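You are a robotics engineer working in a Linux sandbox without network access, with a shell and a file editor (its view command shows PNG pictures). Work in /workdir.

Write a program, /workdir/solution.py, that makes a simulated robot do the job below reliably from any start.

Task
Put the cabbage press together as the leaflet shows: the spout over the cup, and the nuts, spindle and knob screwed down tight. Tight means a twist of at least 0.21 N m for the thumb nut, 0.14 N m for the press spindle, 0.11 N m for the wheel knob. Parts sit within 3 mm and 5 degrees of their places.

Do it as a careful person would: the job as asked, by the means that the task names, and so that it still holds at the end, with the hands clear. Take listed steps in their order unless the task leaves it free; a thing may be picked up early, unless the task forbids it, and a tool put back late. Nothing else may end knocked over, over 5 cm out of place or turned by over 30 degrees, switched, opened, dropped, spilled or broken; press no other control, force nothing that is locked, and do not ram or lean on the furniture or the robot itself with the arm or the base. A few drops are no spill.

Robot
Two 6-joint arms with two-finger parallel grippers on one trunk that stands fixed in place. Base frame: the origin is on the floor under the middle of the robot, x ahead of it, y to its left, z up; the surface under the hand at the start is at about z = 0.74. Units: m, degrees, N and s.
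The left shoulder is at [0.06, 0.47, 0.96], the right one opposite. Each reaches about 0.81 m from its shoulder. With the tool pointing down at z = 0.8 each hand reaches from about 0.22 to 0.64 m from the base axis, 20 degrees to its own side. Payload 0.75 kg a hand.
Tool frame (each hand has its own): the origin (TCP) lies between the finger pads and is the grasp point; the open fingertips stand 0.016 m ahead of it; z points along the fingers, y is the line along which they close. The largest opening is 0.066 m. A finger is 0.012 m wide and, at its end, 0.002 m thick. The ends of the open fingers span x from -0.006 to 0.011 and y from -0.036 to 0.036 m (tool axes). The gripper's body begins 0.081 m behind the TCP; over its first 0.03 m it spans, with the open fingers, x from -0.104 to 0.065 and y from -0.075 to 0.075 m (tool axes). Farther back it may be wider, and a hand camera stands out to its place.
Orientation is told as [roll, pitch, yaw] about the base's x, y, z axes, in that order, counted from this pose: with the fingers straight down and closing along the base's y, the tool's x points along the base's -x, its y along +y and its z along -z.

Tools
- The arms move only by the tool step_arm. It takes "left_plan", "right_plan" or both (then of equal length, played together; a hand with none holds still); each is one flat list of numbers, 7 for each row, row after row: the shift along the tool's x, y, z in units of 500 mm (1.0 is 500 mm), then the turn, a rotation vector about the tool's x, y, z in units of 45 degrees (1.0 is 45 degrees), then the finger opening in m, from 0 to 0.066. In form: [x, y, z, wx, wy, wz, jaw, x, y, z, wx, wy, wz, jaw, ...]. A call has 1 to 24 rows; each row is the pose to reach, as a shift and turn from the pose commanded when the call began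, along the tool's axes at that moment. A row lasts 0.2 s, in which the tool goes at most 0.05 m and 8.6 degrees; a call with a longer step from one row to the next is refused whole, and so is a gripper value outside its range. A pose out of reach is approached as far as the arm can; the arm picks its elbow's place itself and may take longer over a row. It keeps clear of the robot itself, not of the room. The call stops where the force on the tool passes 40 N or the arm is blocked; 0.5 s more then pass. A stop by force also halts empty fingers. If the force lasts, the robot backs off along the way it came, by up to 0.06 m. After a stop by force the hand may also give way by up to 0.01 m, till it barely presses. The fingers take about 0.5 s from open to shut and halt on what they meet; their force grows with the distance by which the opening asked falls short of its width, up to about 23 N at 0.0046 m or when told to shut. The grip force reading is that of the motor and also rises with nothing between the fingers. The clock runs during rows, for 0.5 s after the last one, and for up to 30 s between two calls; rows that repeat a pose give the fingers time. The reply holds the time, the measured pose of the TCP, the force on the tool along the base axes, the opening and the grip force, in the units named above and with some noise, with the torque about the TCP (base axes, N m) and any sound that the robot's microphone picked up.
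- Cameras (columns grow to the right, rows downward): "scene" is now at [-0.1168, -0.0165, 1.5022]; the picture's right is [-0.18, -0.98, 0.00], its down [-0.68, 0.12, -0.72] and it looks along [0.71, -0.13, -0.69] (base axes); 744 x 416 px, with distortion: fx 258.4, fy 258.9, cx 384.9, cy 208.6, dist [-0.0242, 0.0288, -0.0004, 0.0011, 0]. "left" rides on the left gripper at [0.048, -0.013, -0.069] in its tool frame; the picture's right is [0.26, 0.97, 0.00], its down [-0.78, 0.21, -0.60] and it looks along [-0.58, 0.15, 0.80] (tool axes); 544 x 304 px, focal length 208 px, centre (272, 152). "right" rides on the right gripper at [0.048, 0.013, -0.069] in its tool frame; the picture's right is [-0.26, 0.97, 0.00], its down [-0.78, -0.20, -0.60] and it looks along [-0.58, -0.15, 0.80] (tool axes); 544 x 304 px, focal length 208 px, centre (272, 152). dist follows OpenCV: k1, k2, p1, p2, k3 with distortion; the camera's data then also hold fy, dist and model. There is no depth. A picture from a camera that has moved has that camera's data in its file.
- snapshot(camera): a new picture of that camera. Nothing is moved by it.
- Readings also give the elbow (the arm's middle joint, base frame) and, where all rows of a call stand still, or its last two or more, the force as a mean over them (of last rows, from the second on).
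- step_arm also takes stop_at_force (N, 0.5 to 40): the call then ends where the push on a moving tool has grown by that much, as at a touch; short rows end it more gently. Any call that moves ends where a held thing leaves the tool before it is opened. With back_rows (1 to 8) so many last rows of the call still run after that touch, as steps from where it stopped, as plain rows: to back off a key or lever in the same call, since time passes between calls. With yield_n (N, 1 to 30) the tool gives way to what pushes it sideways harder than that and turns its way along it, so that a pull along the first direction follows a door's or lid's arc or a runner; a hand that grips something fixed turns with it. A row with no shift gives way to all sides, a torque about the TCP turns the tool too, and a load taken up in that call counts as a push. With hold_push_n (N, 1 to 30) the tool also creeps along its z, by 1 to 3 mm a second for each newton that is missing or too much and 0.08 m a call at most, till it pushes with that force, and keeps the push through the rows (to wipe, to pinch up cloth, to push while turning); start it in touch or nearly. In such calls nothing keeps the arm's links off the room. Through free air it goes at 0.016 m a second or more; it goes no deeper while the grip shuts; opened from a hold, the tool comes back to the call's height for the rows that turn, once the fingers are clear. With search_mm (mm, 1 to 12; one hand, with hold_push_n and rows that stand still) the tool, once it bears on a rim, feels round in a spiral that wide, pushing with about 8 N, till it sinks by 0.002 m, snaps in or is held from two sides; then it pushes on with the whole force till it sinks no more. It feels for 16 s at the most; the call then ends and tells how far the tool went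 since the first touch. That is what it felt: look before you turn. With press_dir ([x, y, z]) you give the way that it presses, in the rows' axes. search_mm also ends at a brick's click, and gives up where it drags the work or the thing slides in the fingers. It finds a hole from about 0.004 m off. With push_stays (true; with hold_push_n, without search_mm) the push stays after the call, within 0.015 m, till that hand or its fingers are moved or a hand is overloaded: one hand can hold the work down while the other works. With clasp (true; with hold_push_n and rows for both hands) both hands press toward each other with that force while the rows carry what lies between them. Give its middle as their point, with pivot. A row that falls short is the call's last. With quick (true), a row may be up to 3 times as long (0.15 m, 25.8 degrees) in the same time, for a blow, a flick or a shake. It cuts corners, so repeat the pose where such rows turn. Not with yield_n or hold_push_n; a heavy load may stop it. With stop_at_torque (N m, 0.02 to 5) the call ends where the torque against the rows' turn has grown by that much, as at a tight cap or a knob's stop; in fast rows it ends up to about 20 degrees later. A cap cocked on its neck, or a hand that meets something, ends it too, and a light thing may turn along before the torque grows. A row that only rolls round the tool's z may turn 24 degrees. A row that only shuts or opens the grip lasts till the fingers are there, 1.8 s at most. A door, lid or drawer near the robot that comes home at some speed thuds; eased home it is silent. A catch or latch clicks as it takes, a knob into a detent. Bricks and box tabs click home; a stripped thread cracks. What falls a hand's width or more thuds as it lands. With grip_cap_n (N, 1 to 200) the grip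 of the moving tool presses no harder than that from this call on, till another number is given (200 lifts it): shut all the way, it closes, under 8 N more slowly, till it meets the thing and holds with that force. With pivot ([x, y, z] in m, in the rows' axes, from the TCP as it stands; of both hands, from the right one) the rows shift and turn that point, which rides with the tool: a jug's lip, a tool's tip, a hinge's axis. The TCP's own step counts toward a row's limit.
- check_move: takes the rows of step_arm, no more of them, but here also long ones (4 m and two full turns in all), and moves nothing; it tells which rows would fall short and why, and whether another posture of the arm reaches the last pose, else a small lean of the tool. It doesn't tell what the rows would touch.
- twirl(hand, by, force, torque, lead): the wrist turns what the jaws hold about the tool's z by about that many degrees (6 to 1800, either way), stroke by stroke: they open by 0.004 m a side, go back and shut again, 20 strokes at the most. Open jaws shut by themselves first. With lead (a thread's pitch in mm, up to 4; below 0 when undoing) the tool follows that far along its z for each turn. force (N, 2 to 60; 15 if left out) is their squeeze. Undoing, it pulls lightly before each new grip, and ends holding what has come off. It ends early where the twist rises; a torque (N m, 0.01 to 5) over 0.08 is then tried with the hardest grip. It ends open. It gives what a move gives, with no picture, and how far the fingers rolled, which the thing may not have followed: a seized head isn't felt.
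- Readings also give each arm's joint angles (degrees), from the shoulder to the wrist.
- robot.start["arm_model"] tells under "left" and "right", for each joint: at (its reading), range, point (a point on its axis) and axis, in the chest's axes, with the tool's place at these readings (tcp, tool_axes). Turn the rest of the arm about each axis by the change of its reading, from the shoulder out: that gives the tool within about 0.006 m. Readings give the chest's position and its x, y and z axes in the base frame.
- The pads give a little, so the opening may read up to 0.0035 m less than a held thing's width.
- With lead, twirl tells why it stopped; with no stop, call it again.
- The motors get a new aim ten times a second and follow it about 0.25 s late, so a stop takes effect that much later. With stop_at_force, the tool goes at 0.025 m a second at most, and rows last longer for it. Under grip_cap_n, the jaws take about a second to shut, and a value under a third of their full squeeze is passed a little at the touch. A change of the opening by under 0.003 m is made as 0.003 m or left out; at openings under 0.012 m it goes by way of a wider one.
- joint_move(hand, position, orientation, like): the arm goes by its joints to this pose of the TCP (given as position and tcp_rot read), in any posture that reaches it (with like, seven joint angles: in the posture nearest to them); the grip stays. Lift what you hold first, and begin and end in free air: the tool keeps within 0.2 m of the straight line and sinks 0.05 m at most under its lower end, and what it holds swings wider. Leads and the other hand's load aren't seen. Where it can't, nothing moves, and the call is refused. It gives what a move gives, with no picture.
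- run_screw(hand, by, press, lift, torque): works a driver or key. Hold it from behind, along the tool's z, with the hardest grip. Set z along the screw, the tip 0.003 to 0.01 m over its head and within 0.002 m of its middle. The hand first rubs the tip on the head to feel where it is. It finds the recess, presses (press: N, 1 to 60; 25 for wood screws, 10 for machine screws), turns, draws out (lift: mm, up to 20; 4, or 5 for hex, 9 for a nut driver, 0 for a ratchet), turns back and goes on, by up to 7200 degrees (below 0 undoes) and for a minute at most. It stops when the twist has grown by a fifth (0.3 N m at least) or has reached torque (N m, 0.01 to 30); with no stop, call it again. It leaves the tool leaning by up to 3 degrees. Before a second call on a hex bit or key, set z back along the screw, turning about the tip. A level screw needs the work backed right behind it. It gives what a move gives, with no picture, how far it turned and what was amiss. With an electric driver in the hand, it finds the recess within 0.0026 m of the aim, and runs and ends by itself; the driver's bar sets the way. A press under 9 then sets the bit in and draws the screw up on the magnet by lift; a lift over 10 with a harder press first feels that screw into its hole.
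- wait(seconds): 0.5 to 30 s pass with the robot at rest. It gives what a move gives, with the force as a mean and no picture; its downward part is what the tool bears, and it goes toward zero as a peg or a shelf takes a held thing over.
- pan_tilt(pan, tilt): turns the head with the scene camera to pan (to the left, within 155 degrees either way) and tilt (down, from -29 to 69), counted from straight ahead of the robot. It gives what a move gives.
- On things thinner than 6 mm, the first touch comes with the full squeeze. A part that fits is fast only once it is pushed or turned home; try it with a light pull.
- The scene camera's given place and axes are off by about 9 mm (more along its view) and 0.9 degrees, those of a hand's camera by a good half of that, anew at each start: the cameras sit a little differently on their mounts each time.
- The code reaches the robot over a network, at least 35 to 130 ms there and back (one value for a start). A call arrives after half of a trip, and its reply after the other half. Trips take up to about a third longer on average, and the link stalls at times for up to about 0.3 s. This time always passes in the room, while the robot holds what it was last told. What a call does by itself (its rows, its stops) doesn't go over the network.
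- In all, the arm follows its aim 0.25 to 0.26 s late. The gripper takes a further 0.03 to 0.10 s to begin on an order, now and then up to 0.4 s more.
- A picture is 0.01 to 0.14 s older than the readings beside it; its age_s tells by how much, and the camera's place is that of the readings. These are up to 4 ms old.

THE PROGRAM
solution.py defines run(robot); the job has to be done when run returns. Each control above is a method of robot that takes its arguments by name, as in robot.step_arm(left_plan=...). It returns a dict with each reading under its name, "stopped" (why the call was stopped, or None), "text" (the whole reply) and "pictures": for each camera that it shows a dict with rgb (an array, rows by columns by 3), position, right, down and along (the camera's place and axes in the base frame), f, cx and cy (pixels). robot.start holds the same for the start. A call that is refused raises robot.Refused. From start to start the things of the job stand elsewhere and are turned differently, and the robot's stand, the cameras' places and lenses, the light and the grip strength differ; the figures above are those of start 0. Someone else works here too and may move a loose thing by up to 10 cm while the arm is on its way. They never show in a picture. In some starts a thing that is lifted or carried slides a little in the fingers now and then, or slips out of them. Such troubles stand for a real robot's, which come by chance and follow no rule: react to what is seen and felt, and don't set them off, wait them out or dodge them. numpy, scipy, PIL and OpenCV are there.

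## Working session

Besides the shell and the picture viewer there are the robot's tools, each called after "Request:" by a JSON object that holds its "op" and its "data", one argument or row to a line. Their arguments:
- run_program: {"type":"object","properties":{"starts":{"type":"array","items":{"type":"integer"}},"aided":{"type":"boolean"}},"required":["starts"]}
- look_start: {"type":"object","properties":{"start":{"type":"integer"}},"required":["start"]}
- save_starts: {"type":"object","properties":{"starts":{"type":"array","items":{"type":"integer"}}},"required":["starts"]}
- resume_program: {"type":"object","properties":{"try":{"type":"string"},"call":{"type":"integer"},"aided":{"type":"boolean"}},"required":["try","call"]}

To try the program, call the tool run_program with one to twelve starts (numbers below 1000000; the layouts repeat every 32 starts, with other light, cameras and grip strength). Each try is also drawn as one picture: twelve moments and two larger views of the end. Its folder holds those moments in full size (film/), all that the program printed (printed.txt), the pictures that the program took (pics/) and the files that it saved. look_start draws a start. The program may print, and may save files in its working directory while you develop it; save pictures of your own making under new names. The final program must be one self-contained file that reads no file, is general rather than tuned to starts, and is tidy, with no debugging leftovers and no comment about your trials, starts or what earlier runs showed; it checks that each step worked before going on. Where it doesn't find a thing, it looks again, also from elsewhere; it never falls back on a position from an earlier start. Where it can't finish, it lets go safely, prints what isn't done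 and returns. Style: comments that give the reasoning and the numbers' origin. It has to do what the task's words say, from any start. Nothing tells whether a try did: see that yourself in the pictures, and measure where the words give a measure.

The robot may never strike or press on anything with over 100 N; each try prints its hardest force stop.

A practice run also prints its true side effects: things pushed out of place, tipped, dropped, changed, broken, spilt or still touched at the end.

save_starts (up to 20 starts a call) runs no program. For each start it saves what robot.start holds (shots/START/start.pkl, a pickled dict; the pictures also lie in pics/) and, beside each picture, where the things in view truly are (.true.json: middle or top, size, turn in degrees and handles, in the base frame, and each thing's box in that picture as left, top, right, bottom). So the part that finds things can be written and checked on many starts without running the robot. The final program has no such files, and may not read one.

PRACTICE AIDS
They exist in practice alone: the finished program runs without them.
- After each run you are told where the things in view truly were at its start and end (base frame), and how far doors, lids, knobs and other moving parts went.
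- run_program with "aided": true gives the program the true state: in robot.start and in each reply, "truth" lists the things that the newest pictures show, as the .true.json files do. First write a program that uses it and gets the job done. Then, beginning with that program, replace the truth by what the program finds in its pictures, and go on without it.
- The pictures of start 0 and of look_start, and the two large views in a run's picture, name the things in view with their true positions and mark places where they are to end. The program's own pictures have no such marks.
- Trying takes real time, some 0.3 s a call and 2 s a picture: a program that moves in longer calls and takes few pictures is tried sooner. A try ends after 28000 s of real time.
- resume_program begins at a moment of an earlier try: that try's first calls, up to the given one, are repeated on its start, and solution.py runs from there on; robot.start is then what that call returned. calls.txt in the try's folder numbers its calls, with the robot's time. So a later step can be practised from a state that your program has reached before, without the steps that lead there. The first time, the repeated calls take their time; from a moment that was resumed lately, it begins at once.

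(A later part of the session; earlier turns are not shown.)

Request:
{"op": "run_program", "data": {
  "starts": [248,249,250,251,252,253,254,255,256,257,258,259]
}}

```text
start 248: the program ran to its end; ended at 1392 s after 833 calls; force stops 0; side effects: none; picture: runs/067_start248/film.png
truly, at the start (base frame, m): juice cup middle [0.392, -0.142, 0.753], turned -36.0 degrees; juice pan middle [0.382, 0.288, 0.755], turned -54.0 degrees; slatted press basket middle [0.568, 0.285, 0.771], turned 16.0 degrees; press plunger middle [0.29, -0.107, 0.772], turned -106.0 degrees; column sleeve middle [0.585, -0.133, 0.812], turned -87.0 degrees; column sleeve middle [0.587, -0.188, 0.812], turned -87.0 degrees; cross beam middle [0.493, -0.193, 0.748], turned -96.0 degrees; hand wheel middle [0.365, -0.247, 0.747], turned -93.0 degrees; thumb nut middle [0.296, 0.133, 0.747], turned 112.0 degrees; thumb nut middle [0.306, 0.004, 0.747], turned 37.0 degrees; press spindle middle [0.311, -0.222, 0.781], turned 6.0 degrees; wheel knob middle [0.422, 0.486, 0.751], turned 111.0 degrees; peg board middle [0.587, -0.193, 0.758], turned -87.0 degrees; press base middle [0.469, 0.06, 0.823], turned -90.0 degrees
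truly, at the end (base frame, m): juice cup middle [0.403, 0.061, 0.767], turned 159.0 degrees; juice pan middle [0.473, 0.061, 0.795], turned -91.0 degrees; slatted press basket middle [0.482, 0.061, 0.821], turned 60.0 degrees; press plunger middle [0.483, 0.061, 0.827], turned -76.0 degrees; column sleeve middle [0.482, 0.147, 0.814], turned -54.0 degrees; column sleeve middle [0.483, -0.024, 0.814], turned -66.0 degrees; cross beam middle [0.482, 0.06, 0.883], turned -89.0 degrees; hand wheel middle [0.482, 0.06, 0.924], turned -165.0 degrees; thumb nut middle [0.481, 0.146, 0.898], turned 82.0 degrees; thumb nut middle [0.483, -0.024, 0.898], turned -17.0 degrees; press spindle middle [0.482, 0.06, 0.902], turned 110.0 degrees; wheel knob middle [0.482, 0.06, 0.942], turned 155.0 degrees; purple pot lid middle [0.397, 0.605, 0.755], turned -90.0 degrees; blue pot lid middle [0.31, 0.655, 0.755], turned -90.0 degrees; yellow dip pot middle [0.485, 0.605, 0.762], turned -90.0 degrees; red dip pot middle [0.57, 0.52, 0.762], turned -90.0 degrees
227 s: putting the cup in.
293 s: putting the pan in.
353 s: turning the pan home.
429 s: putting the basket in.
466 s: putting the plunger in.
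500 s: laying the nut left aside.
522 s: laying the nut right aside.
550 s: sliding the base.
585 s: putting the sleeve right in.
624 s: putting the sleeve left in.
670 s: putting the beam in.
705 s: putting the nut left in.
732 s: turning the nut left home.
845 s: putting the nut right in.
882 s: turning the nut right home.
1002 s: putting the spindle in.
1045 s: turning the spindle home.
1139 s: putting the wheel in.
1172 s: putting the knob in.
1204 s: turning the knob home.
1307 s: sliding the base.
1339 s: sliding the base.
All parts are in and screwed down.

start 249: the program ran to its end; ended at 1243 s after 772 calls; force stops 0; side effects: none; picture: runs/067_start249/film.png
truly, at the start (base frame, m): juice cup middle [0.35, 0.362, 0.753], turned 48.0 degrees; juice pan middle [0.379, 0.176, 0.755], turned -70.0 degrees; slatted press basket middle [0.545, 0.159, 0.771], turned -170.0 degrees; press plunger middle [0.309, -0.217, 0.772], turned 56.0 degrees; column sleeve middle [0.534, -0.193, 0.812], turned -81.0 degrees; column sleeve middle [0.543, -0.248, 0.812], turned -81.0 degrees; cross beam middle [0.431, -0.302, 0.748], turned -74.0 degrees; hand wheel middle [0.307, -0.403, 0.747], turned 107.0 degrees; thumb nut middle [0.337, 0.057, 0.747], turned 142.0 degrees; thumb nut middle [0.278, -0.125, 0.747], turned -19.0 degrees; press spindle middle [0.631, -0.335, 0.754], turned 73.0 degrees; wheel knob middle [0.584, 0.312, 0.751], turned -115.0 degrees; press base middle [0.469, -0.04, 0.823], turned -90.0 degrees; peg board middle [0.543, -0.253, 0.758], turned -81.0 degrees; press leaflet middle [0.75, 0.064, 0.873], turned -90.0 degrees
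truly, at the end (base frame, m): juice cup middle [0.405, -0.04, 0.767], turned -146.0 degrees; juice pan middle [0.474, -0.039, 0.795], turned -88.0 degrees; slatted press basket middle [0.483, -0.038, 0.821], turned 177.0 degrees; press plunger middle [0.484, -0.036, 0.827], turned 162.0 degrees; column sleeve middle [0.482, 0.046, 0.814], turned -125.0 degrees; column sleeve middle [0.484, -0.124, 0.814], turned -89.0 degrees; cross beam middle [0.483, -0.039, 0.883], turned 91.0 degrees; hand wheel middle [0.482, -0.039, 0.924], turned 32.0 degrees; thumb nut middle [0.482, 0.047, 0.898], turned 1.0 degrees; thumb nut middle [0.484, -0.123, 0.898], turned -40.0 degrees; press spindle middle [0.483, -0.039, 0.902], turned -60.0 degrees; wheel knob middle [0.483, -0.039, 0.942], turned -161.0 degrees; purple pot lid middle [0.397, 0.505, 0.755], turned -90.0 degrees; blue pot lid middle [0.31, 0.555, 0.755], turned -90.0 degrees; yellow dip pot middle [0.485, 0.505, 0.762], turned -90.0 degrees; red pot lid middle [0.397, 0.59, 0.755], turned -90.0 degrees
163 s: putting the cup in.
204 s: putting the pan in.
247 s: turning the pan home.
281 s: laying the nut left aside.
308 s: sliding the base.
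344 s: putting the basket in.
380 s: putting the plunger in.
423 s: putting the sleeve right in.
464 s: putting the sleeve left in.
508 s: putting the beam in.
559 s: putting the nut left in.
608 s: turning the nut left home.
716 s: putting the nut right in.
749 s: turning the nut right home.
860 s: putting the spindle in.
898 s: turning the spindle home.
996 s: putting the wheel in.
1029 s: putting the knob in.
1057 s: turning the knob home.
1155 s: sliding the base.
1191 s: sliding the base.
All parts are in and screwed down.

start 250: the program ran to its end; ended at 1514 s after 900 calls; force stops 0; side effects: none; picture: runs/067_start250/film.png
truly, at the start (base frame, m): juice cup middle [0.328, 0.13, 0.753], turned -43.0 degrees; juice pan middle [0.352, 0.292, 0.755], turned -65.0 degrees; slatted press basket middle [0.521, 0.284, 0.771], turned 94.0 degrees; press plunger middle [0.326, -0.115, 0.772], turned -24.0 degrees; column sleeve middle [0.581, -0.088, 0.812], turned -83.0 degrees; column sleeve middle [0.588, -0.143, 0.812], turned -83.0 degrees; cross beam middle [0.481, -0.172, 0.748], turned -83.0 degrees; hand wheel middle [0.347, -0.24, 0.747], turned -85.0 degrees; thumb nut middle [0.322, 0.04, 0.747], turned -134.0 degrees; thumb nut middle [0.261, -0.226, 0.747], turned -136.0 degrees; press spindle middle [0.529, -0.159, 0.76], turned 13.0 degrees; wheel knob middle [0.448, 0.418, 0.751], turned 91.0 degrees; press base middle [0.469, 0.06, 0.823], turned -90.0 degrees; peg board middle [0.589, -0.148, 0.758], turned -83.0 degrees
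truly, at the end (base frame, m): juice cup middle [0.402, 0.058, 0.767], turned -7.0 degrees; juice pan middle [0.471, 0.059, 0.795], turned -90.0 degrees; slatted press basket middle [0.48, 0.058, 0.821], turned 157.0 degrees; press plunger middle [0.478, 0.058, 0.827], turned -18.0 degrees; column sleeve middle [0.48, 0.144, 0.814], turned -81.0 degrees; column sleeve middle [0.482, -0.026, 0.814], turned -51.0 degrees; cross beam middle [0.481, 0.059, 0.883], turned 91.0 degrees; hand wheel middle [0.48, 0.059, 0.924], turned -180.0 degrees; thumb nut middle [0.48, 0.144, 0.898], turned -37.0 degrees; thumb nut middle [0.482, -0.026, 0.898], turned -77.0 degrees; press spindle middle [0.481, 0.059, 0.902], turned -149.0 degrees; wheel knob middle [0.481, 0.059, 0.942], turned 16.0 degrees; purple pot lid middle [0.397, 0.605, 0.755], turned -90.0 degrees; blue pot lid middle [0.31, 0.655, 0.755], turned -90.0 degrees; yellow dip pot middle [0.485, 0.605, 0.762], turned -90.0 degrees; red dip pot middle [0.57, 0.52, 0.762], turned -90.0 degrees
250 s: putting the cup in.
287 s: putting the pan in.
322 s: turning the pan home.
328 s: putting the basket in.
357 s: putting the plunger in.
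371 s: trouble: the plunger is not where it was.
393 s: laying the nut left aside.
414 s: trouble: the left arm was stopped: stopped in row 5 (left hand): the held thing left the tool; the commanded pose is now the measured one.
436 s: laying the nut left aside.
447 s: trouble: the nut left lies otherwise than it seemed.
460 s: laying the nut left aside.
496 s: sliding the base.
536 s: putting the plunger in.
591 s: putting the sleeve right in.
630 s: putting the sleeve left in.
677 s: laying the spindle aside.
698 s: trouble: the right arm was stopped: stopped in row 4 (right hand): the held thing left the tool; the commanded pose is now the measured one.
730 s: laying the spindle aside.
762 s: putting the beam in.
807 s: putting the nut left in.
846 s: turning the nut left home.
958 s: putting the nut right in.
996 s: turning the nut right home.
1103 s: putting the spindle in.
1112 s: trouble: the spindle lies otherwise than it seemed.
1123 s: putting the spindle in.
1127 s: trouble: the spindle lies otherwise than it seemed.
1137 s: putting the spindle in.
1179 s: turning the spindle home.
1277 s: putting the wheel in.
1316 s: putting the knob in.
1355 s: turning the knob home.
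1454 s: sliding the base.
All parts are in and screwed down.

start 251: the program ran to its end; ended at 1413 s after 834 calls; force stops 0; side effects: none; picture: runs/067_start251/film.png
truly, at the start (base frame, m): juice cup middle [0.368, 0.052, 0.753], turned -96.0 degrees; juice pan middle [0.401, 0.211, 0.755], turned -65.0 degrees; slatted press basket middle [0.469, 0.377, 0.771], turned -66.0 degrees; press plunger middle [0.374, -0.167, 0.772], turned -96.0 degrees; column sleeve middle [0.658, -0.181, 0.812], turned -100.0 degrees; column sleeve middle [0.648, -0.235, 0.812], turned -100.0 degrees; cross beam middle [0.533, -0.241, 0.748], turned 101.0 degrees; hand wheel middle [0.416, -0.293, 0.747], turned 99.0 degrees; thumb nut middle [0.382, -0.046, 0.747], turned -144.0 degrees; thumb nut middle [0.321, -0.064, 0.747], turned 143.0 degrees; press spindle middle [0.643, -0.041, 0.754], turned -86.0 degrees; wheel knob middle [0.635, 0.33, 0.751], turned -83.0 degrees; press base middle [0.519, 0.01, 0.823], turned -90.0 degrees; peg board middle [0.647, -0.24, 0.758], turned -100.0 degrees
truly, at the end (base frame, m): juice cup middle [0.455, 0.023, 0.767], turned -96.0 degrees; juice pan middle [0.525, 0.019, 0.795], turned -92.0 degrees; slatted press basket middle [0.535, 0.02, 0.821], turned 157.0 degrees; press plunger middle [0.535, 0.02, 0.827], turned 21.0 degrees; column sleeve middle [0.538, 0.104, 0.814], turned -120.0 degrees; column sleeve middle [0.53, -0.066, 0.814], turned -68.0 degrees; cross beam middle [0.534, 0.019, 0.883], turned 87.0 degrees; hand wheel middle [0.534, 0.019, 0.924], turned -23.0 degrees; thumb nut middle [0.539, 0.104, 0.898], turned 147.0 degrees; thumb nut middle [0.53, -0.066, 0.898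], turned 176.0 degrees; press spindle middle [0.534, 0.019, 0.902], turned -63.0 degrees; wheel knob middle [0.534, 0.019, 0.943], turned -128.0 degrees; blue pot lid middle [0.36, 0.605, 0.755], turned -90.0 degrees; purple pot lid middle [0.447, 0.555, 0.755], turned -90.0 degrees; yellow dip pot middle [0.535, 0.555, 0.762], turned -90.0 degrees; red pot lid middle [0.447, 0.64, 0.755], turned -90.0 degrees
162 s: putting the cup in.
210 s: laying the nut left aside.
243 s: sliding the base.
285 s: putting the pan in.
327 s: turning the pan home.
363 s: putting the basket in.
411 s: putting the plunger in.
460 s: putting the sleeve right in.
501 s: putting the sleeve left in.
570 s: putting the beam in.
623 s: putting the nut left in.
632 s: trouble: the nut left is not where it was.
662 s: putting the nut left in.
698 s: turning the nut left home.
821 s: putting the nut right in.
858 s: turning the nut right home.
967 s: laying the spindle aside.
991 s: trouble: the spindle lies badly in the hand.
1020 s: sliding the base.
1058 s: putting the spindle in.
1102 s: turning the spindle home.
1194 s: putting the wheel in.
1232 s: putting the knob in.
1260 s: turning the knob home.
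1351 s: sliding the base.
All parts are in and screwed down.

start 252: the program ran to its end; ended at 1343 s after 862 calls; force stops 0; side effects: none; picture: runs/067_start252/film.png
truly, at the start (base frame, m): juice cup middle [0.336, 0.173, 0.753], turned -108.0 degrees; juice pan middle [0.401, 0.311, 0.755], turned -65.0 degrees; slatted press basket middle [0.605, 0.352, 0.771], turned -137.0 degrees; press plunger middle [0.36, -0.068, 0.772], turned -28.0 degrees; column sleeve middle [0.601, -0.059, 0.812], turned -69.0 degrees; column sleeve middle [0.621, -0.11, 0.812], turned -69.0 degrees; cross beam middle [0.464, -0.144, 0.748], turned -87.0 degrees; hand wheel middle [0.357, -0.196, 0.747], turned -104.0 degrees; thumb nut middle [0.323, 0.043, 0.747], turned -75.0 degrees; thumb nut middle [0.353, 0.105, 0.747], turned -79.0 degrees; press spindle middle [0.664, -0.256, 0.754], turned -155.0 degrees; wheel knob middle [0.492, 0.437, 0.751], turned -31.0 degrees; peg board middle [0.622, -0.115, 0.758], turned -69.0 degrees; press base middle [0.519, 0.11, 0.823], turned -90.0 degrees
truly, at the end (base frame, m): juice cup middle [0.454, 0.114, 0.767], turned -95.0 degrees; juice pan middle [0.523, 0.114, 0.795], turned -91.0 degrees; slatted press basket middle [0.532, 0.113, 0.821], turned 147.0 degrees; press plunger middle [0.534, 0.112, 0.827], turned 1.0 degrees; column sleeve middle [0.534, 0.199, 0.814], turned -109.0 degrees; column sleeve middle [0.532, 0.029, 0.814], turned -113.0 degrees; cross beam middle [0.534, 0.114, 0.883], turned -91.0 degrees; hand wheel middle [0.533, 0.114, 0.924], turned 120.0 degrees; thumb nut middle [0.531, 0.029, 0.898], turned -157.0 degrees; thumb nut middle [0.534, 0.199, 0.898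], turned -147.0 degrees; press spindle middle [0.534, 0.114, 0.902], turned -107.0 degrees; wheel knob middle [0.534, 0.114, 0.942], turned -59.0 degrees; purple pot lid middle [0.447, 0.655, 0.755], turned -90.0 degrees; blue pot lid middle [0.36, 0.705, 0.755], turned -90.0 degrees
131 s: putting the cup in.
162 s: putting the pan in.
206 s: turning the pan home.
233 s: putting the basket in.
265 s: putting the plunger in.
298 s: laying the nut left aside.
319 s: laying the nut right aside.
347 s: laying the beam aside.
372 s: sliding the base.
401 s: trouble: sliding the press: stopped in row 4 (right hand): the held thing left the tool; the commanded pose is now the measured one.
420 s: sliding the base.
452 s: putting the sleeve right in.
490 s: putting the sleeve left in.
562 s: putting the beam in.
630 s: putting the nut left in.
665 s: turning the nut left home.
773 s: putting the nut right in.
808 s: turning the nut right home.
926 s: laying the spindle aside.
962 s: putting the spindle in.
994 s: turning the spindle home.
1086 s: putting the wheel in.
1124 s: putting the knob in.
1158 s: turning the knob home.
1259 s: sliding the base.
1292 s: sliding the base.
All parts are in and screwed down.

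start 253: the program ran to its end; ended at 1577 s after 967 calls; force stops 0; side effects: none; picture: runs/067_start253/film.png
truly, at the start (base frame, m): juice cup middle [0.717, 0.338, 0.753], turned 179.0 degrees; juice pan middle [0.541, 0.465, 0.755], turned -115.0 degrees; slatted press basket middle [0.598, 0.306, 0.771], turned 5.0 degrees; press plunger middle [0.375, -0.012, 0.772], turned -19.0 degrees; column sleeve middle [0.679, -0.071, 0.812], turned -97.0 degrees; column sleeve middle [0.672, -0.125, 0.812], turned -97.0 degrees; cross beam middle [0.54, -0.128, 0.748], turned -95.0 degrees; hand wheel middle [0.428, -0.163, 0.747], turned 39.0 degrees; thumb nut middle [0.475, -0.046, 0.747], turned -144.0 degrees; thumb nut middle [0.383, 0.1, 0.747], turned 115.0 degrees; press spindle middle [0.589, -0.161, 0.753], turned -153.0 degrees; wheel knob middle [0.403, 0.173, 0.751], turned 71.0 degrees; press base middle [0.569, 0.11, 0.823], turned -90.0 degrees
truly, at the end (base frame, m): juice cup middle [0.506, 0.111, 0.767], turned -165.0 degrees; juice pan middle [0.574, 0.11, 0.795], turned -91.0 degrees; slatted press basket middle [0.583, 0.11, 0.821], turned -56.0 degrees; press plunger middle [0.582, 0.109, 0.827], turned 10.0 degrees; column sleeve middle [0.585, 0.196, 0.814], turned -92.0 degrees; column sleeve middle [0.583, 0.026, 0.814], turned -39.0 degrees; cross beam middle [0.584, 0.109, 0.883], turned -90.0 degrees; hand wheel middle [0.583, 0.109, 0.924], turned 46.0 degrees; thumb nut middle [0.583, 0.025, 0.898], turned -149.0 degrees; thumb nut middle [0.584, 0.195, 0.898], turned -171.0 degrees; press spindle middle [0.584, 0.109, 0.902], turned 7.0 degrees; wheel knob middle [0.584, 0.109, 0.942],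 turned -80.0 degrees
154 s: putting the cup in.
196 s: putting the pan in.
207 s: trouble: the pan is not where it was.
238 s: putting the pan in.
279 s: turning the pan home.
341 s: putting the basket in.
374 s: putting the plunger in.
406 s: laying the nut right aside.
447 s: laying the knob aside.
482 s: laying the spindle aside.
510 s: sliding the base.
552 s: putting the sleeve right in.
595 s: laying the spindle aside.
629 s: laying the nut right aside.
659 s: laying the beam aside.
682 s: laying the nut left aside.
718 s: sliding the base.
753 s: putting the sleeve left in.
804 s: putting the beam in.
853 s: sliding the base.
889 s: putting the nut left in.
920 s: turning the nut left home.
1032 s: putting the nut right in.
1064 s: turning the nut right home.
1161 s: putting the spindle in.
1203 s: turning the spindle home.
1290 s: laying the wheel aside.
1310 s: putting the wheel in.
1343 s: putting the knob in.
1392 s: turning the knob home.
1499 s: sliding the base.
1526 s: sliding the base.
All parts are in and screwed down.

start 254: the program ran to its end; ended at 1273 s after 820 calls; force stops 0; side effects: none; picture: runs/067_start254/film.png
truly, at the start (base frame, m): juice cup middle [0.379, 0.221, 0.753], turned 145.0 degrees; juice pan middle [0.358, 0.4, 0.755], turned 174.0 degrees; slatted press basket middle [0.66, 0.419, 0.771], turned 70.0 degrees; press plunger middle [0.365, -0.032, 0.772], turned -164.0 degrees; column sleeve middle [0.583, -0.069, 0.812], turned -63.0 degrees; column sleeve middle [0.608, -0.118, 0.812], turned -63.0 degrees; cross beam middle [0.488, -0.122, 0.748], turned -91.0 degrees; hand wheel middle [0.339, -0.201, 0.747], turned -154.0 degrees; thumb nut middle [0.542, 0.268, 0.747], turned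 117.0 degrees; thumb nut middle [0.333, 0.128, 0.747], turned -36.0 degrees; press spindle middle [0.432, -0.125, 0.754], turned -144.0 degrees; wheel knob middle [0.538, 0.327, 0.751], turned -155.0 degrees; press base middle [0.519, 0.11, 0.823], turned -90.0 degrees
truly, at the end (base frame, m): juice cup middle [0.453, 0.108, 0.767], turned 143.0 degrees; juice pan middle [0.522, 0.108, 0.795], turned -91.0 degrees; slatted press basket middle [0.531, 0.108, 0.821], turned 103.0 degrees; press plunger middle [0.532, 0.107, 0.827], turned -147.0 degrees; column sleeve middle [0.532, 0.193, 0.814], turned -172.0 degrees; column sleeve middle [0.531, 0.023, 0.814], turned -38.0 degrees; cross beam middle [0.532, 0.109, 0.883], turned -90.0 degrees; hand wheel middle [0.531, 0.109, 0.924], turned 91.0 degrees; thumb nut middle [0.532, 0.193, 0.898], turned 53.0 degrees; thumb nut middle [0.531, 0.023, 0.898], turned 82.0 degrees; press spindle middle [0.532, 0.109, 0.902], turned 62.0 degrees; wheel knob middle [0.532, 0.109, 0.942], turned -177.0 degrees; purple pot lid middle [0.447, 0.655, 0.755], turned -90.0 degrees; blue pot lid middle [0.36, 0.705, 0.755], turned -90.0 degrees
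132 s: putting the cup in.
163 s: putting the pan in.
216 s: turning the pan home.
222 s: putting the basket in.
256 s: putting the plunger in.
296 s: laying the beam aside.
319 s: laying the nut right aside.
340 s: sliding the base.
374 s: putting the sleeve right in.
411 s: putting the sleeve left in.
460 s: putting the beam in.
524 s: putting the nut left in.
553 s: turning the nut left home.
661 s: putting the nut right in.
701 s: turning the nut right home.
821 s: laying the spindle aside.
846 s: putting the spindle in.
891 s: turning the spindle home.
985 s: putting the wheel in.
1023 s: putting the knob in.
1026 s: trouble: the knob is not where it was.
1048 s: putting the knob in.
1078 s: turning the knob home.
1187 s: sliding the base.
1224 s: sliding the base.
All parts are in and screwed down.

start 255: the program ran to its end; ended at 2105 s after 1147 calls; force stops 0; side effects: none; picture: runs/067_start255/film.png
truly, at the start (base frame, m): juice cup middle [0.301, 0.143, 0.753], turned -177.0 degrees; juice pan middle [0.355, 0.269, 0.755], turned 7.0 degrees; slatted press basket middle [0.619, 0.363, 0.771], turned 158.0 degrees; press plunger middle [0.305, -0.128, 0.772], turned -94.0 degrees; column sleeve middle [0.574, -0.162, 0.812], turned -91.0 degrees; column sleeve middle [0.573, -0.217, 0.812], turned -91.0 degrees; cross beam middle [0.466, -0.251, 0.748], turned 68.0 degrees; hand wheel middle [0.346, -0.303, 0.747], turned -90.0 degrees; thumb nut middle [0.301, -0.001, 0.747], turned -114.0 degrees; thumb nut middle [0.324, -0.21, 0.747], turned -174.0 degrees; press spindle middle [0.353, -0.275, 0.759], turned 44.0 degrees; wheel knob middle [0.564, 0.193, 0.751], turned -69.0 degrees; press base middle [0.469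, 0.01, 0.823], turned -90.0 degrees; peg board middle [0.573, -0.222, 0.758], turned -91.0 degrees; press leaflet middle [0.741, 0.037, 0.873], turned -90.0 degrees
truly, at the end (base frame, m): juice cup middle [0.404, 0.009, 0.767], turned -100.0 degrees; juice pan middle [0.474, 0.01, 0.795], turned -87.0 degrees; slatted press basket middle [0.484, 0.01, 0.821], turned 84.0 degrees; press plunger middle [0.485, 0.01, 0.827], turned -66.0 degrees; column sleeve middle [0.482, 0.096, 0.814], turned -101.0 degrees; column sleeve middle [0.485, -0.075, 0.814], turned -70.0 degrees; cross beam middle [0.484, 0.011, 0.883], turned 91.0 degrees; hand wheel middle [0.483, 0.01, 0.924], turned 44.0 degrees; thumb nut middle [0.482, 0.096, 0.898], turned 96.0 degrees; thumb nut middle [0.485, -0.074, 0.898], turned 109.0 degrees; press spindle middle [0.484, 0.011, 0.902], turned 90.0 degrees; wheel knob middle [0.484, 0.011, 0.942], turned -70.0 degrees; purple pot lid middle [0.397, 0.555, 0.755], turned -90.0 degrees; blue pot lid middle [0.31, 0.605, 0.755], turned -90.0 degrees; yellow dip pot middle [0.485, 0.555, 0.762], turned -90.0 degrees; red pot lid middle [0.397, 0.64, 0.755], turned -90.0 degrees
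589 s: laying the spindle aside.
646 s: putting the cup in.
694 s: putting the pan in.
735 s: turning the pan home.
835 s: trouble: the spout does not point at the cup.
849 s: turning the pan home.
954 s: trouble: the spout does not point at the cup.
967 s: turning the pan home.
1071 s: putting the basket in.
1104 s: putting the plunger in.
1147 s: sliding the base.
1177 s: putting the sleeve right in.
1220 s: putting the sleeve left in.
1269 s: putting the beam in.
1306 s: putting the nut left in.
1342 s: turning the nut left home.
1459 s: sliding the base.
1491 s: putting the nut right in.
1519 s: turning the nut right home.
1648 s: putting the spindle in.
1687 s: turning the spindle home.
1792 s: putting the wheel in.
1832 s: putting the knob in.
1872 s: turning the knob home.
1986 s: sliding the base.
2016 s: sliding the base.
All parts are in and screwed down.

start 256: the program ran to its end; ended at 1573 s after 893 calls; force stops 0; side effects: none; picture: runs/067_start256/film.png
truly, at the start (base frame, m): juice cup middle [0.361, -0.075, 0.753], turned -97.0 degrees; juice pan middle [0.408, 0.359, 0.755], turned 159.0 degrees; slatted press basket middle [0.629, 0.366, 0.771], turned -71.0 degrees; press plunger middle [0.376, -0.202, 0.772], turned -165.0 degrees; column sleeve middle [0.653, -0.148, 0.812], turned -104.0 degrees; column sleeve middle [0.639, -0.201, 0.812], turned -104.0 degrees; cross beam middle [0.5, -0.238, 0.748], turned -69.0 degrees; hand wheel middle [0.366, -0.335, 0.747], turned 2.0 degrees; thumb nut middle [0.382, 0.149, 0.747], turned -89.0 degrees; thumb nut middle [0.388, 0.076, 0.747], turned 41.0 degrees; press spindle middle [0.635, -0.055, 0.756], turned -15.0 degrees; wheel knob middle [0.654,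 0.228, 0.751], turned -4.0 degrees; press base middle [0.519, 0.01, 0.823], turned -90.0 degrees; peg board middle [0.638, -0.206, 0.758], turned -104.0 degrees
truly, at the end (base frame, m): juice cup middle [0.46, -0.007, 0.767], turned -61.0 degrees; juice pan middle [0.528, 0.0, 0.795], turned -84.0 degrees; slatted press basket middle [0.538, 0.0, 0.821], turned -65.0 degrees; press plunger middle [0.538, -0.001, 0.827], turned -114.0 degrees; column sleeve middle [0.53, 0.086, 0.814], turned -69.0 degrees; column sleeve middle [0.547, -0.084, 0.814], turned -99.0 degrees; cross beam middle [0.538, 0.002, 0.883], turned -84.0 degrees; hand wheel middle [0.538, 0.002, 0.924], turned -68.0 degrees; thumb nut middle [0.529, 0.086, 0.898], turned -79.0 degrees; thumb nut middle [0.547, -0.083, 0.898], turned 25.0 degrees; press spindle middle [0.538, 0.002, 0.902], turned -162.0 degrees; wheel knob middle [0.538, 0.002, 0.942], turned -70.0 degrees; blue pot lid middle [0.36, 0.605, 0.755], turned -90.0 degrees; purple pot lid middle [0.447, 0.555, 0.755], turned -90.0 degrees; yellow dip pot middle [0.535, 0.555, 0.762], turned -90.0 degrees; red pot lid middle [0.447, 0.64, 0.755], turned -90.0 degrees
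298 s: putting the cup in.
348 s: laying the nut right aside.
376 s: sliding the base.
415 s: putting the pan in.
472 s: turning the pan home.
481 s: putting the basket in.
521 s: putting the plunger in.
562 s: putting the sleeve right in.
600 s: putting the sleeve left in.
646 s: putting the beam in.
699 s: putting the nut left in.
732 s: turning the nut left home.
853 s: putting the nut right in.
872 s: trouble: the nut right is not where it was.
908 s: putting the nut right in.
972 s: turning the nut right home.
1094 s: laying the spindle aside.
1128 s: putting the spindle in.
1189 s: turning the spindle home.
1280 s: putting the wheel in.
1290 s: trouble: lifting the wheel: stopped in row 4 (right hand): the held thing left the tool; the commanded pose is now the measured one.
1307 s: putting the wheel in.
1344 s: putting the knob in.
1402 s: turning the knob home.
1504 s: sliding the base.
All parts are in and screwed down.

start 257: the program ran to its end; ended at 1309 s after 802 calls; force stops 0; side effects: none; picture: runs/067_start257/film.png
truly, at the start (base frame, m): juice cup middle [0.327, 0.082, 0.753], turned 43.0 degrees; juice pan middle [0.359, 0.271, 0.755], turned 130.0 degrees; slatted press basket middle [0.534, 0.207, 0.771], turned -111.0 degrees; press plunger middle [0.314, -0.159, 0.772], turned -13.0 degrees; column sleeve middle [0.58, -0.162, 0.812], turned -107.0 degrees; column sleeve middle [0.564, -0.215, 0.812], turned -107.0 degrees; cross beam middle [0.441, -0.254, 0.748], turned -90.0 degrees; hand wheel middle [0.358, -0.292, 0.747], turned 90.0 degrees; thumb nut middle [0.261, -0.038, 0.747], turned 67.0 degrees; thumb nut middle [0.327, -0.053, 0.747], turned -167.0 degrees; press spindle middle [0.623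, -0.173, 0.753], turned 24.0 degrees; wheel knob middle [0.471, 0.396, 0.751], turned -175.0 degrees; press base middle [0.469, 0.01, 0.823], turned -90.0 degrees; peg board middle [0.562, -0.219, 0.758], turned -107.0 degrees; press leaflet middle [0.761, 0.082, 0.873], turned -93.0 degrees
truly, at the end (base frame, m): juice cup middle [0.409, 0.016, 0.767], turned -80.0 degrees; juice pan middle [0.477, 0.013, 0.795], turned -93.0 degrees; slatted press basket middle [0.487, 0.012, 0.821], turned -159.0 degrees; press plunger middle [0.488, 0.012, 0.827], turned 32.0 degrees; column sleeve middle [0.489, 0.098, 0.814], turned -159.0 degrees; column sleeve middle [0.484, -0.073, 0.814], turned -115.0 degrees; cross beam middle [0.487, 0.012, 0.883], turned 88.0 degrees; hand wheel middle [0.486, 0.013, 0.924], turned -19.0 degrees; thumb nut middle [0.49, 0.097, 0.898], turned 112.0 degrees; thumb nut middle [0.484, -0.073, 0.898], turned -76.0 degrees; press spindle middle [0.487, 0.012, 0.902], turned -165.0 degrees; wheel knob middle [0.487, 0.012, 0.942], turned -28.0 degrees; purple pot lid middle [0.397, 0.555, 0.755], turned -90.0 degrees; blue pot lid middle [0.31, 0.605, 0.755], turned -90.0 degrees; yellow dip pot middle [0.485, 0.555, 0.762], turned -90.0 degrees; red pot lid middle [0.397, 0.64, 0.755], turned -90.0 degrees
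161 s: putting the cup in.
215 s: putting the pan in.
245 s: trouble: the left arm was stopped: stopped in row 5 (left hand): the held thing left the tool; the commanded pose is now the measured one.
276 s: putting the pan in.
322 s: turning the pan home.
329 s: putting the basket in.
372 s: putting the plunger in.
409 s: sliding the base.
438 s: putting the sleeve right in.
477 s: putting the sleeve left in.
526 s: putting the beam in.
579 s: putting the nut right in.
628 s: turning the nut right home.
740 s: sliding the base.
770 s: putting the nut left in.
804 s: turning the nut left home.
924 s: putting the spindle in.
964 s: turning the spindle home.
1049 s: putting the wheel in.
1089 s: putting the knob in.
1122 s: turning the knob home.
1230 s: sliding the base.
1261 s: sliding the base.
All parts are in and screwed down.

start 258: the program ran to its end; ended at 1330 s after 803 calls; force stops 0; side effects: none; picture: runs/067_start258/film.png
truly, at the start (base frame, m): juice cup middle [0.323, 0.076, 0.753], turned 69.0 degrees; juice pan middle [0.383, 0.302, 0.755], turned -107.0 degrees; slatted press basket middle [0.436, 0.493, 0.771], turned 7.0 degrees; press plunger middle [0.302, -0.124, 0.772], turned 69.0 degrees; column sleeve middle [0.533, -0.114, 0.812], turned -84.0 degrees; column sleeve middle [0.539, -0.169, 0.812], turned -84.0 degrees; cross beam middle [0.467, -0.202, 0.748], turned -89.0 degrees; hand wheel middle [0.347, -0.295, 0.747], turned 163.0 degrees; thumb nut middle [0.396, -0.146, 0.747], turned -96.0 degrees; thumb nut middle [0.307, -0.015, 0.747], turned 118.0 degrees; press spindle middle [0.599, -0.207, 0.753], turned -100.0 degrees; wheel knob middle [0.302, 0.176, 0.751], turned 77.0 degrees;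 press base middle [0.469, 0.06, 0.823], turned -90.0 degrees; peg board middle [0.54, -0.174, 0.758], turned -84.0 degrees; press leaflet middle [0.731, 0.083, 0.873], turned -79.0 degrees
truly, at the end (base frame, m): juice cup middle [0.404, 0.065, 0.767], turned 113.0 degrees; juice pan middle [0.473, 0.067, 0.795], turned -91.0 degrees; slatted press basket middle [0.483, 0.067, 0.821], turned 96.0 degrees; press plunger middle [0.484, 0.066, 0.827], turned 115.0 degrees; column sleeve middle [0.481, 0.153, 0.814], turned -77.0 degrees; column sleeve middle [0.485, -0.017, 0.814], turned -91.0 degrees; cross beam middle [0.484, 0.068, 0.883], turned -89.0 degrees; hand wheel middle [0.483, 0.068, 0.924], turned 88.0 degrees; thumb nut middle [0.485, -0.018, 0.898], turned 155.0 degrees; thumb nut middle [0.481, 0.152, 0.898], turned 70.0 degrees; press spindle middle [0.484, 0.068, 0.902], turned -86.0 degrees; wheel knob middle [0.484, 0.068, 0.942], turned 123.0 degrees; purple pot lid middle [0.397, 0.605, 0.755], turned -90.0 degrees; blue pot lid middle [0.31, 0.655, 0.755], turned -90.0 degrees; yellow dip pot middle [0.485, 0.605, 0.762], turned -90.0 degrees; red dip pot middle [0.57, 0.52, 0.762], turned -90.0 degrees
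148 s: putting the cup in.
184 s: putting the pan in.
226 s: turning the pan home.
251 s: putting the basket in.
285 s: putting the plunger in.
323 s: laying the nut left aside.
348 s: sliding the base.
378 s: trouble: sliding the press: stopped in row 5 (right hand): the held thing left the tool; the commanded pose is now the measured one.
397 s: sliding the base.
432 s: putting the sleeve right in.
477 s: putting the sleeve left in.
535 s: putting the beam in.
576 s: putting the nut left in.
609 s: turning the nut left home.
726 s: putting the nut right in.
772 s: turning the nut right home.
884 s: laying the spindle aside.
916 s: putting the spindle in.
954 s: turning the spindle home.
1048 s: putting the wheel in.
1088 s: putting the knob in.
1124 s: turning the knob home.
1237 s: sliding the base.
1267 s: sliding the base.
All parts are in and screwed down.

start 259: the program ran to its end; ended at 1403 s after 819 calls; force stops 0; side effects: none; picture: runs/067_start259/film.png
truly, at the start (base frame, m): juice cup middle [0.37, 0.115, 0.753], turned 48.0 degrees; juice pan middle [0.4, 0.262, 0.755], turned 3.0 degrees; slatted press basket middle [0.603, 0.343, 0.771], turned -138.0 degrees; press plunger middle [0.395, -0.165, 0.772], turned -167.0 degrees; column sleeve middle [0.657, -0.132, 0.812], turned -92.0 degrees; column sleeve middle [0.656, -0.187, 0.812], turned -92.0 degrees; cross beam middle [0.568, -0.248, 0.748], turned -98.0 degrees; hand wheel middle [0.412, -0.302, 0.747], turned -90.0 degrees; thumb nut middle [0.539, 0.171, 0.747], turned -154.0 degrees; thumb nut middle [0.364, 0.023, 0.747], turned -172.0 degrees; press spindle middle [0.674, -0.355, 0.754], turned 29.0 degrees; wheel knob middle [0.42, 0.424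, 0.751], turned -162.0 degrees; press base middle [0.519, 0.01, 0.823], turned -90.0 degrees; peg board middle [0.655, -0.192, 0.758], turned -92.0 degrees
truly, at the end (base frame, m): juice cup middle [0.454, 0.014, 0.767], turned 0.0 degrees; juice pan middle [0.524, 0.015, 0.795], turned -92.0 degrees; slatted press basket middle [0.533, 0.014, 0.821], turned 150.0 degrees; press plunger middle [0.534, 0.015, 0.827], turned 43.0 degrees; column sleeve middle [0.533, 0.099, 0.814], turned -22.0 degrees; column sleeve middle [0.534, -0.07, 0.814], turned 22.0 degrees; cross beam middle [0.534, 0.015, 0.883], turned -89.0 degrees; hand wheel middle [0.533, 0.015, 0.924], turned -167.0 degrees; thumb nut middle [0.533, 0.1, 0.898], turned 142.0 degrees; thumb nut middle [0.534, -0.07, 0.898], turned -179.0 degrees; press spindle middle [0.534, 0.015, 0.902], turned 136.0 degrees; wheel knob middle [0.534, 0.015, 0.942], turned -71.0 degrees; blue pot lid middle [0.36, 0.605, 0.755], turned -90.0 degrees; purple pot lid middle [0.447, 0.555, 0.755], turned -90.0 degrees; yellow dip pot middle [0.535, 0.555, 0.762], turned -90.0 degrees; red pot lid middle [0.447, 0.64, 0.755], turned -90.0 degrees
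181 s: putting the cup in.
224 s: laying the nut right aside.
266 s: sliding the base.
304 s: putting the pan in.
355 s: turning the pan home.
379 s: putting the basket in.
415 s: putting the plunger in.
469 s: sliding the base.
503 s: putting the sleeve right in.
550 s: putting the sleeve left in.
609 s: putting the beam in.
644 s: putting the nut left in.
678 s: turning the nut left home.
812 s: putting the nut right in.
845 s: turning the nut right home.
958 s: putting the spindle in.
1001 s: turning the spindle home.
1098 s: putting the wheel in.
1137 s: putting the knob in.
1206 s: turning the knob home.
1310 s: sliding the base.
1341 s: sliding the base.
All parts are in and screwed down.
```

```bash
cd /workdir; cat src/k_screws.py; for s in 251 248; do echo == $s; awk '/^==== \[\] knob/,/^==== \[\] None/' runs/067_start$s/log.txt | grep -v "fit \|picture\|travel" | cut -c1-230 | tail -22; done
```

```text
from j_skills import *

# ----------------------------------------------------------------------------
# Screwing down, by strokes of the wrist's roll with the fingers upright on the part's axis.
# ----------------------------------------------------------------------------

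# Pitch and length of each thread in mm, from the parts' descent, and the task's twist in N m.
Thread = namedtuple('Thread', 'pitch length tight')
THREADS = dict(nut=Thread(1.25, 7, 0.21), spindle=Thread(6, 30, 0.14), knob=Thread(1.25, 7.5, 0.11))
STROKE = 158 * DEG                       # to either side of the roll's middle
SEATED = 4 * MM                          # a screw that is seen this near to its thread's end may be at it
LOADED = 0.07                            # a twist above this, in N m, is more than the reading's scatter


def upright(hand, point, roll=0.0):
    """The pose with the fingers straight down at a point and the wrist's roll at that angle."""
    return pose(point, aimed(heading_to(hand, point), 0, roll))


def rolled(T, angle, pitch=0.0):
    """The rows that roll the tool from a pose, 23.5 degrees at a time, and follow a thread."""
    count = int(np.ceil(abs(angle) / (23.5 * DEG)))
    return [T @ pose(EZ * pitch * MM * part / (2 * np.pi), about(2, part)) for part in angle * np.arange(1, count + 1) / count]


class Screwing:
    """One part being screwed down by one hand."""

    def __init__(self, arms, eyes, name):
        self.arms, self.eyes, self.world, self.name = arms, eyes, arms.world, name
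        self.thread, self.hold = THREADS[kind_of(name)], HOLDS[kind_of(name)][0]
        self.seat = pose((SEATS[name].place - self.thread.length * EZ) * MM)
        self.hand = min(HANDS, key=lambda hand: range_to(hand, self.world.at(name)[:3, 3]))
        self.width = self.hold.width * MM
        self.frictions = [0.14]          # what the roll reads while it turns freely, in N m
        self.wary = 0                    # short steps still to be made after a stop by torque
        self.best, self.slips = 0, 0     # the highest twist at the thread's end; how often the fingers slipped there

    def twist(self):
        return self.arms.reading[self.hand + '_moment'][2] - np.median(self.frictions)

    def roll(self):
        return self.world.joints[self.hand][5]

    def to_go(self):
        return (self.world.at(self.name) - self.world.at('base') @ self.seat)[2, 3]

    def grip_pose(self):
        """Over the thread's axis, with the wrist wound back and the fingertips clear of what the part comes down on."""
        place = (self.world.at('base') @ self.seat)[:3, 3] + EZ * max(self.to_go() + (self.hold.height + self.hold.ahead) * MM, 21 * MM)
        return upright(self.hand, place, self.world.offsets[self.hand][5] - STROKE)

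    def turn_by(self, angle, press, **options):
        """Roll the wrist; True if the rising twist stopped it."""
        arms, hand, before = self.arms, self.hand, self.roll()
        start = arms.aim[hand] @ pose(press * EZ)
        stopped = arms.play({hand: [start] * (press > 0) + rolled(start, angle, self.thread.pitch)}, **options)
        note('   ROLL', round(angle / DEG), 'at', round(self.roll() / DEG), 'M', arms.reading[hand + '_moment'][2], round(self.twist(), 2), (stopped or '')[:60])  #dev
        if stopped and 'torque' not in stopped and not (self.best > LOADED and 'left the tool' in stopped):
            raise Trouble(f'turning the {self.name}: {stopped}')
        sunk = (self.roll() - before) / (2 * np.pi) * self.thread.pitch
        self.world.loosen(self.name, doubt(np.array([0, 0, 0.4 * sunk]), 0), -sunk * MM * np.eye(6)[2])
        return bool(stopped)

    def stroke(self):
        """Grip and turn as far as the wrist goes, or till the twist suffices or the fingers slip."""
        arms, world, hand = self.arms, self.world, self.hand
        wanted = 1.6 * self.thread.tight + 0.06      # friction grows with the load, and the reading scatters
        arms.settle(hand, self.grip_pose(), across=1.5 * MM, upward=2 * MM, tries=3)
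        arms.grip(hand, 0)
        if abs(world.opening[hand] - self.width) > 4 * MM:
            raise Trouble(f'the grip on the {self.name} is {world.opening[hand] / MM:.0f} mm wide')
        press, twist, loaded = 2 * MM, 0, []     # a slight push keeps the part on its thread
        while self.roll() < STROKE - 2 * DEG and self.best < wanted:
            # A stop by torque may fail to come, and fingers that slip for long walk off the part. So the last
            # millimetres go in short steps, as do those after such a stop, with a reading at rest after each.
            free, room = (self.to_go() / MM - 1.5) / self.thread.pitch * 2 * np.pi, STROKE - self.roll()
            easy = twist < LOADED and self.best < 2 * LOADED
            if not loaded:
                place = world.at(hand)[:2, 3]
            if free > 30 * DEG and easy and self.wary <= 0:
                self.wary, press = 3 * self.turn_by(min(free, room), press, stop_at_torque=0.05), 0
                if self.wary:
                    continue
            else:
                step = 20 if easy and self.wary < 3 else np.clip((wanted - twist) / 0.02, 3, 8)
                self.turn_by(min(step * DEG, room), press)
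                self.wary, press = self.wary - 1, 0
            twist = self.twist()
            if abs(twist) < LOADED and self.best < 2 * LOADED:
                self.frictions.append(arms.reading[hand + '_moment'][2])
            self.best = max(self.best, twist) if self.to_go() < SEATED else 0
            loaded = loaded + [twist] if twist > LOADED or max(loaded, default=0) > 2 * LOADED else []
            walked = size(world.at(hand)[:2, 3] - place) > 3 * MM or world.opening[hand] < self.width - 4 * MM
            if loaded and (walked or len(loaded) >= 10 or twist < max(loaded) - 0.12):
                self.slips += self.best > 2 * LOADED
                return

    def tight(self):
        """Fingers that slip give no more; then the twist counts with less of a margin, after three slips with none."""
        margin = (0.12, 0.06, 0.04, -0.04)[min(self.slips, 3)]
        return self.best >= self.thread.tight + margin and self.to_go() < SEATED

    def run(self):
        arms, world, hand = self.arms, self.world, self.hand
        arms.travel(OTHER[hand], PARK[OTHER[hand]])          # the camera's bracket sweeps a wide circle
        arms.jaw[hand] = self.width + 17 * MM
        arms.travel(hand, shifted(self.grip_pose(), 0.03 * EZ))
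        for _ in range(int(self.thread.length / self.thread.pitch * np.pi / STROKE) + 7):
            self.eyes.look(hand, 'base', 'beam', self.name)
            self.stroke()
            note('   LEFT', self.name, round(self.to_go() / MM, 1), 'best', round(self.best, 2), 'slips', self.slips); truth_of(kind_of(self.name))  #dev
            arms.grip(hand, self.width + 17 * MM)
            arms.regain_aim(hand)
            if self.tight():
                break
            back = -STROKE - self.roll()
            over = arms.straight(hand, self.grip_pose() @ pose(axes=about(2, -back)), 0.02)
            if arms.play({hand: over + rolled(over[-1], back)}):
                raise Trouble(f'the {hand} wrist was stopped while it wound back')
        arms.glide(hand, shifted(world.at(hand), 0.04 * EZ), free=True)
        if not self.tight():
            raise Trouble(f'the {self.name} did not get tight')
        if self.best < self.thread.tight:
            print(f'The fingers slip on the {self.name} at about {self.best:.2f} N m; it may not be quite tight.')
== 251
   settle left [ 0.9 -1.1 -1.9] 0.7 [-0.3  0.1 -0.7 -0.1  0.4] [1.3 1.  0.8 1.5 0.7]
      #790 t=1329.8  L n=1 p=[408.5  48.9 955.4] F=[3.7, -4.3, 0.2] w=24.6/32.4   
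      #791 t=1335.8  L n=15 p=[408.3  48.4 954.3] F=[-5.1, 5.9, -0.1] w=24.6/32.6 {'stop_at_torque': 0.05}  
   ROLL 316 at 157 M 0.1 0.01 
   LEFT knob 2.4 best 0.01 slips 0
      #792 t=1336.7  L n=1 p=[409.1  47.5 954.3] F=[2.9, -4.7, -0.2] w=42.6/0.1   
      #793 t=1340.3  L n=15 p=[409.5  46.5 949.6] F=[1.7, -0.6, -0.5] w=42.6/0.0   
   settle left [-0.2  1.   2.8] 0.7 [-0.3  0.1 -0.7 -0.1  0.4] [1.3 1.  0.8 1.5 0.7]
      #795 t=1341.3  L n=1 p=[407.5  47.8 952.3] F=[3.4, -5.7, -2.2] w=42.6/0.1   
   settle left [ 1.4 -0.1  0.1] 0.7 [-0.2  0.1 -0.7 -0.1  0.2] [1.4 1.  0.8 1.5 0.6]
      #796 t=1342.2  L n=1 p=[408.5  48.4 952.5] F=[4.6, -5.3, -0.6] w=24.0/33.3   
      #797 t=1346.7  L n=15 p=[414.5  49.7 952. ] F=[-7.0, 11.5, -1.5] w=23.0/32.9 {'stop_at_torque': 0.05} STOP stopped in row 15 (left hand): the torque grew by the amount asked; the commanded pose is now the measured one stoppe
   ROLL 309 at 124 M -0.28 -0.37 stopped in row 15 (left hand): the torque grew by the amount
      #798 t=1347.4  L n=1 p=[415.9  49.3 952. ] F=[3.9, -3.3, 0.0] w=22.1/33.2   
   ROLL 8 at 131 M 0.24 0.15 
      #799 t=1348.2  L n=1 p=[416.6  48.9 951.9] F=[2.4, -2.3, -0.7] w=21.8/33.4   
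   ROLL 4 at 135 M 0.4 0.31 
   LEFT knob 1.6 best 0.31 slips 0
      #800 t=1349.2  L n=1 p=[412.4  50.3 950. ] F=[8.6, -9.6, 1.7] w=41.9/0.3   
      #801 t=1349.9 joint_move L n=0 p=[413.2  49.3 953.3] F=[0.7, 0.3, 0.7] w=41.9/0.1 {'position': [0.411, 0.053, 0.967], 'like': [50.1, 43.3, 0.0, 44.4, -1.3, 94.4, -135.8], 'orientation': [-0.831, 0.998, 173.991]}  
      #802 t=1351.3  L n=4 p=[412.5  49.5 994.6] F=[-11.9, 15.3, -5.4] w=41.9/0.1   
==== [] None after call 802 t=1351.3 cpu=278
== 248
   settle right [-1.4  0.2 -2.6] 1.0 [-0.  -0.3  0.3 -0.   0.2] [1.1 1.  1.2 1.6 1.7]
      #775 t=1295.9  R n=1 p=[361.5  -8.2 955. ] F=[-2.0, -3.3, 2.0] w=42.3/0.1   
   settle right [ 0.2  1.7 -2.5] 0.8 [ 0.1 -0.  -0.3 -0.   0.2] [1.2 1.1 0.9 1.6 1.7]
      #776 t=1296.7  R n=1 p=[362.2  -6.  950.2] F=[-4.3, -7.4, 0.4] w=42.3/0.1   
   settle right [-0.5 -0.5  2.3] 0.8 [ 0.1 -0.3  0.4 -0.   0.1] [1.2 1.  0.8 1.6 1.8]
      #777 t=1297.7  R n=1 p=[362.5  -5.9 950.1] F=[-8.1, -13.7, -0.6] w=24.6/28.9   
      #778 t=1300.5  R n=11 p=[359.2  -6.7 949.1] F=[-4.3, -6.6, 2.6] w=24.6/29.2 {'stop_at_torque': 0.05}  
   ROLL 224 at 66 M 0.12 -0.02 
      #779 t=1301.3  R n=1 p=[359.5  -6.1 948.9] F=[-1.6, -4.6, 4.7] w=24.6/29.4   
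   ROLL 20 at 86 M 0.1 -0.03 
      #780 t=1302.1  R n=1 p=[359.4  -5.5 949. ] F=[-2.8, -6.1, 3.0] w=24.6/28.8   
   ROLL 20 at 106 M 0.14 0.02 
      #781 t=1302.9  R n=1 p=[359.9  -5.1 948.9] F=[0.4, -2.9, 3.3] w=24.6/28.9   
   ROLL 20 at 126 M 0.32 0.19 
      #782 t=1303.7  R n=1 p=[360.3  -5.1 949. ] F=[-2.7, -6.9, 0.8] w=24.6/29.0   
   ROLL 3 at 129 M 0.36 0.23 
      #783 t=1304.5  R n=1 p=[360.5  -4.9 949. ] F=[1.0, -1.0, 4.7] w=24.6/29.2   
   ROLL 3 at 132 M 0.46 0.33 
   LEFT knob 1.3 best 0.33 slips 0
      #784 t=1305.5  R n=1 p=[360.7  -4.  948.5] F=[2.6, 2.0, 3.6] w=42.6/0.1   
      #785 t=1306.9  R n=4 p=[360.1  -5.7 987.9] F=[-8.4, -13.6, -3.8] w=42.6/0.0   
==== [] None after call 785 t=1306.9 cpu=284
```

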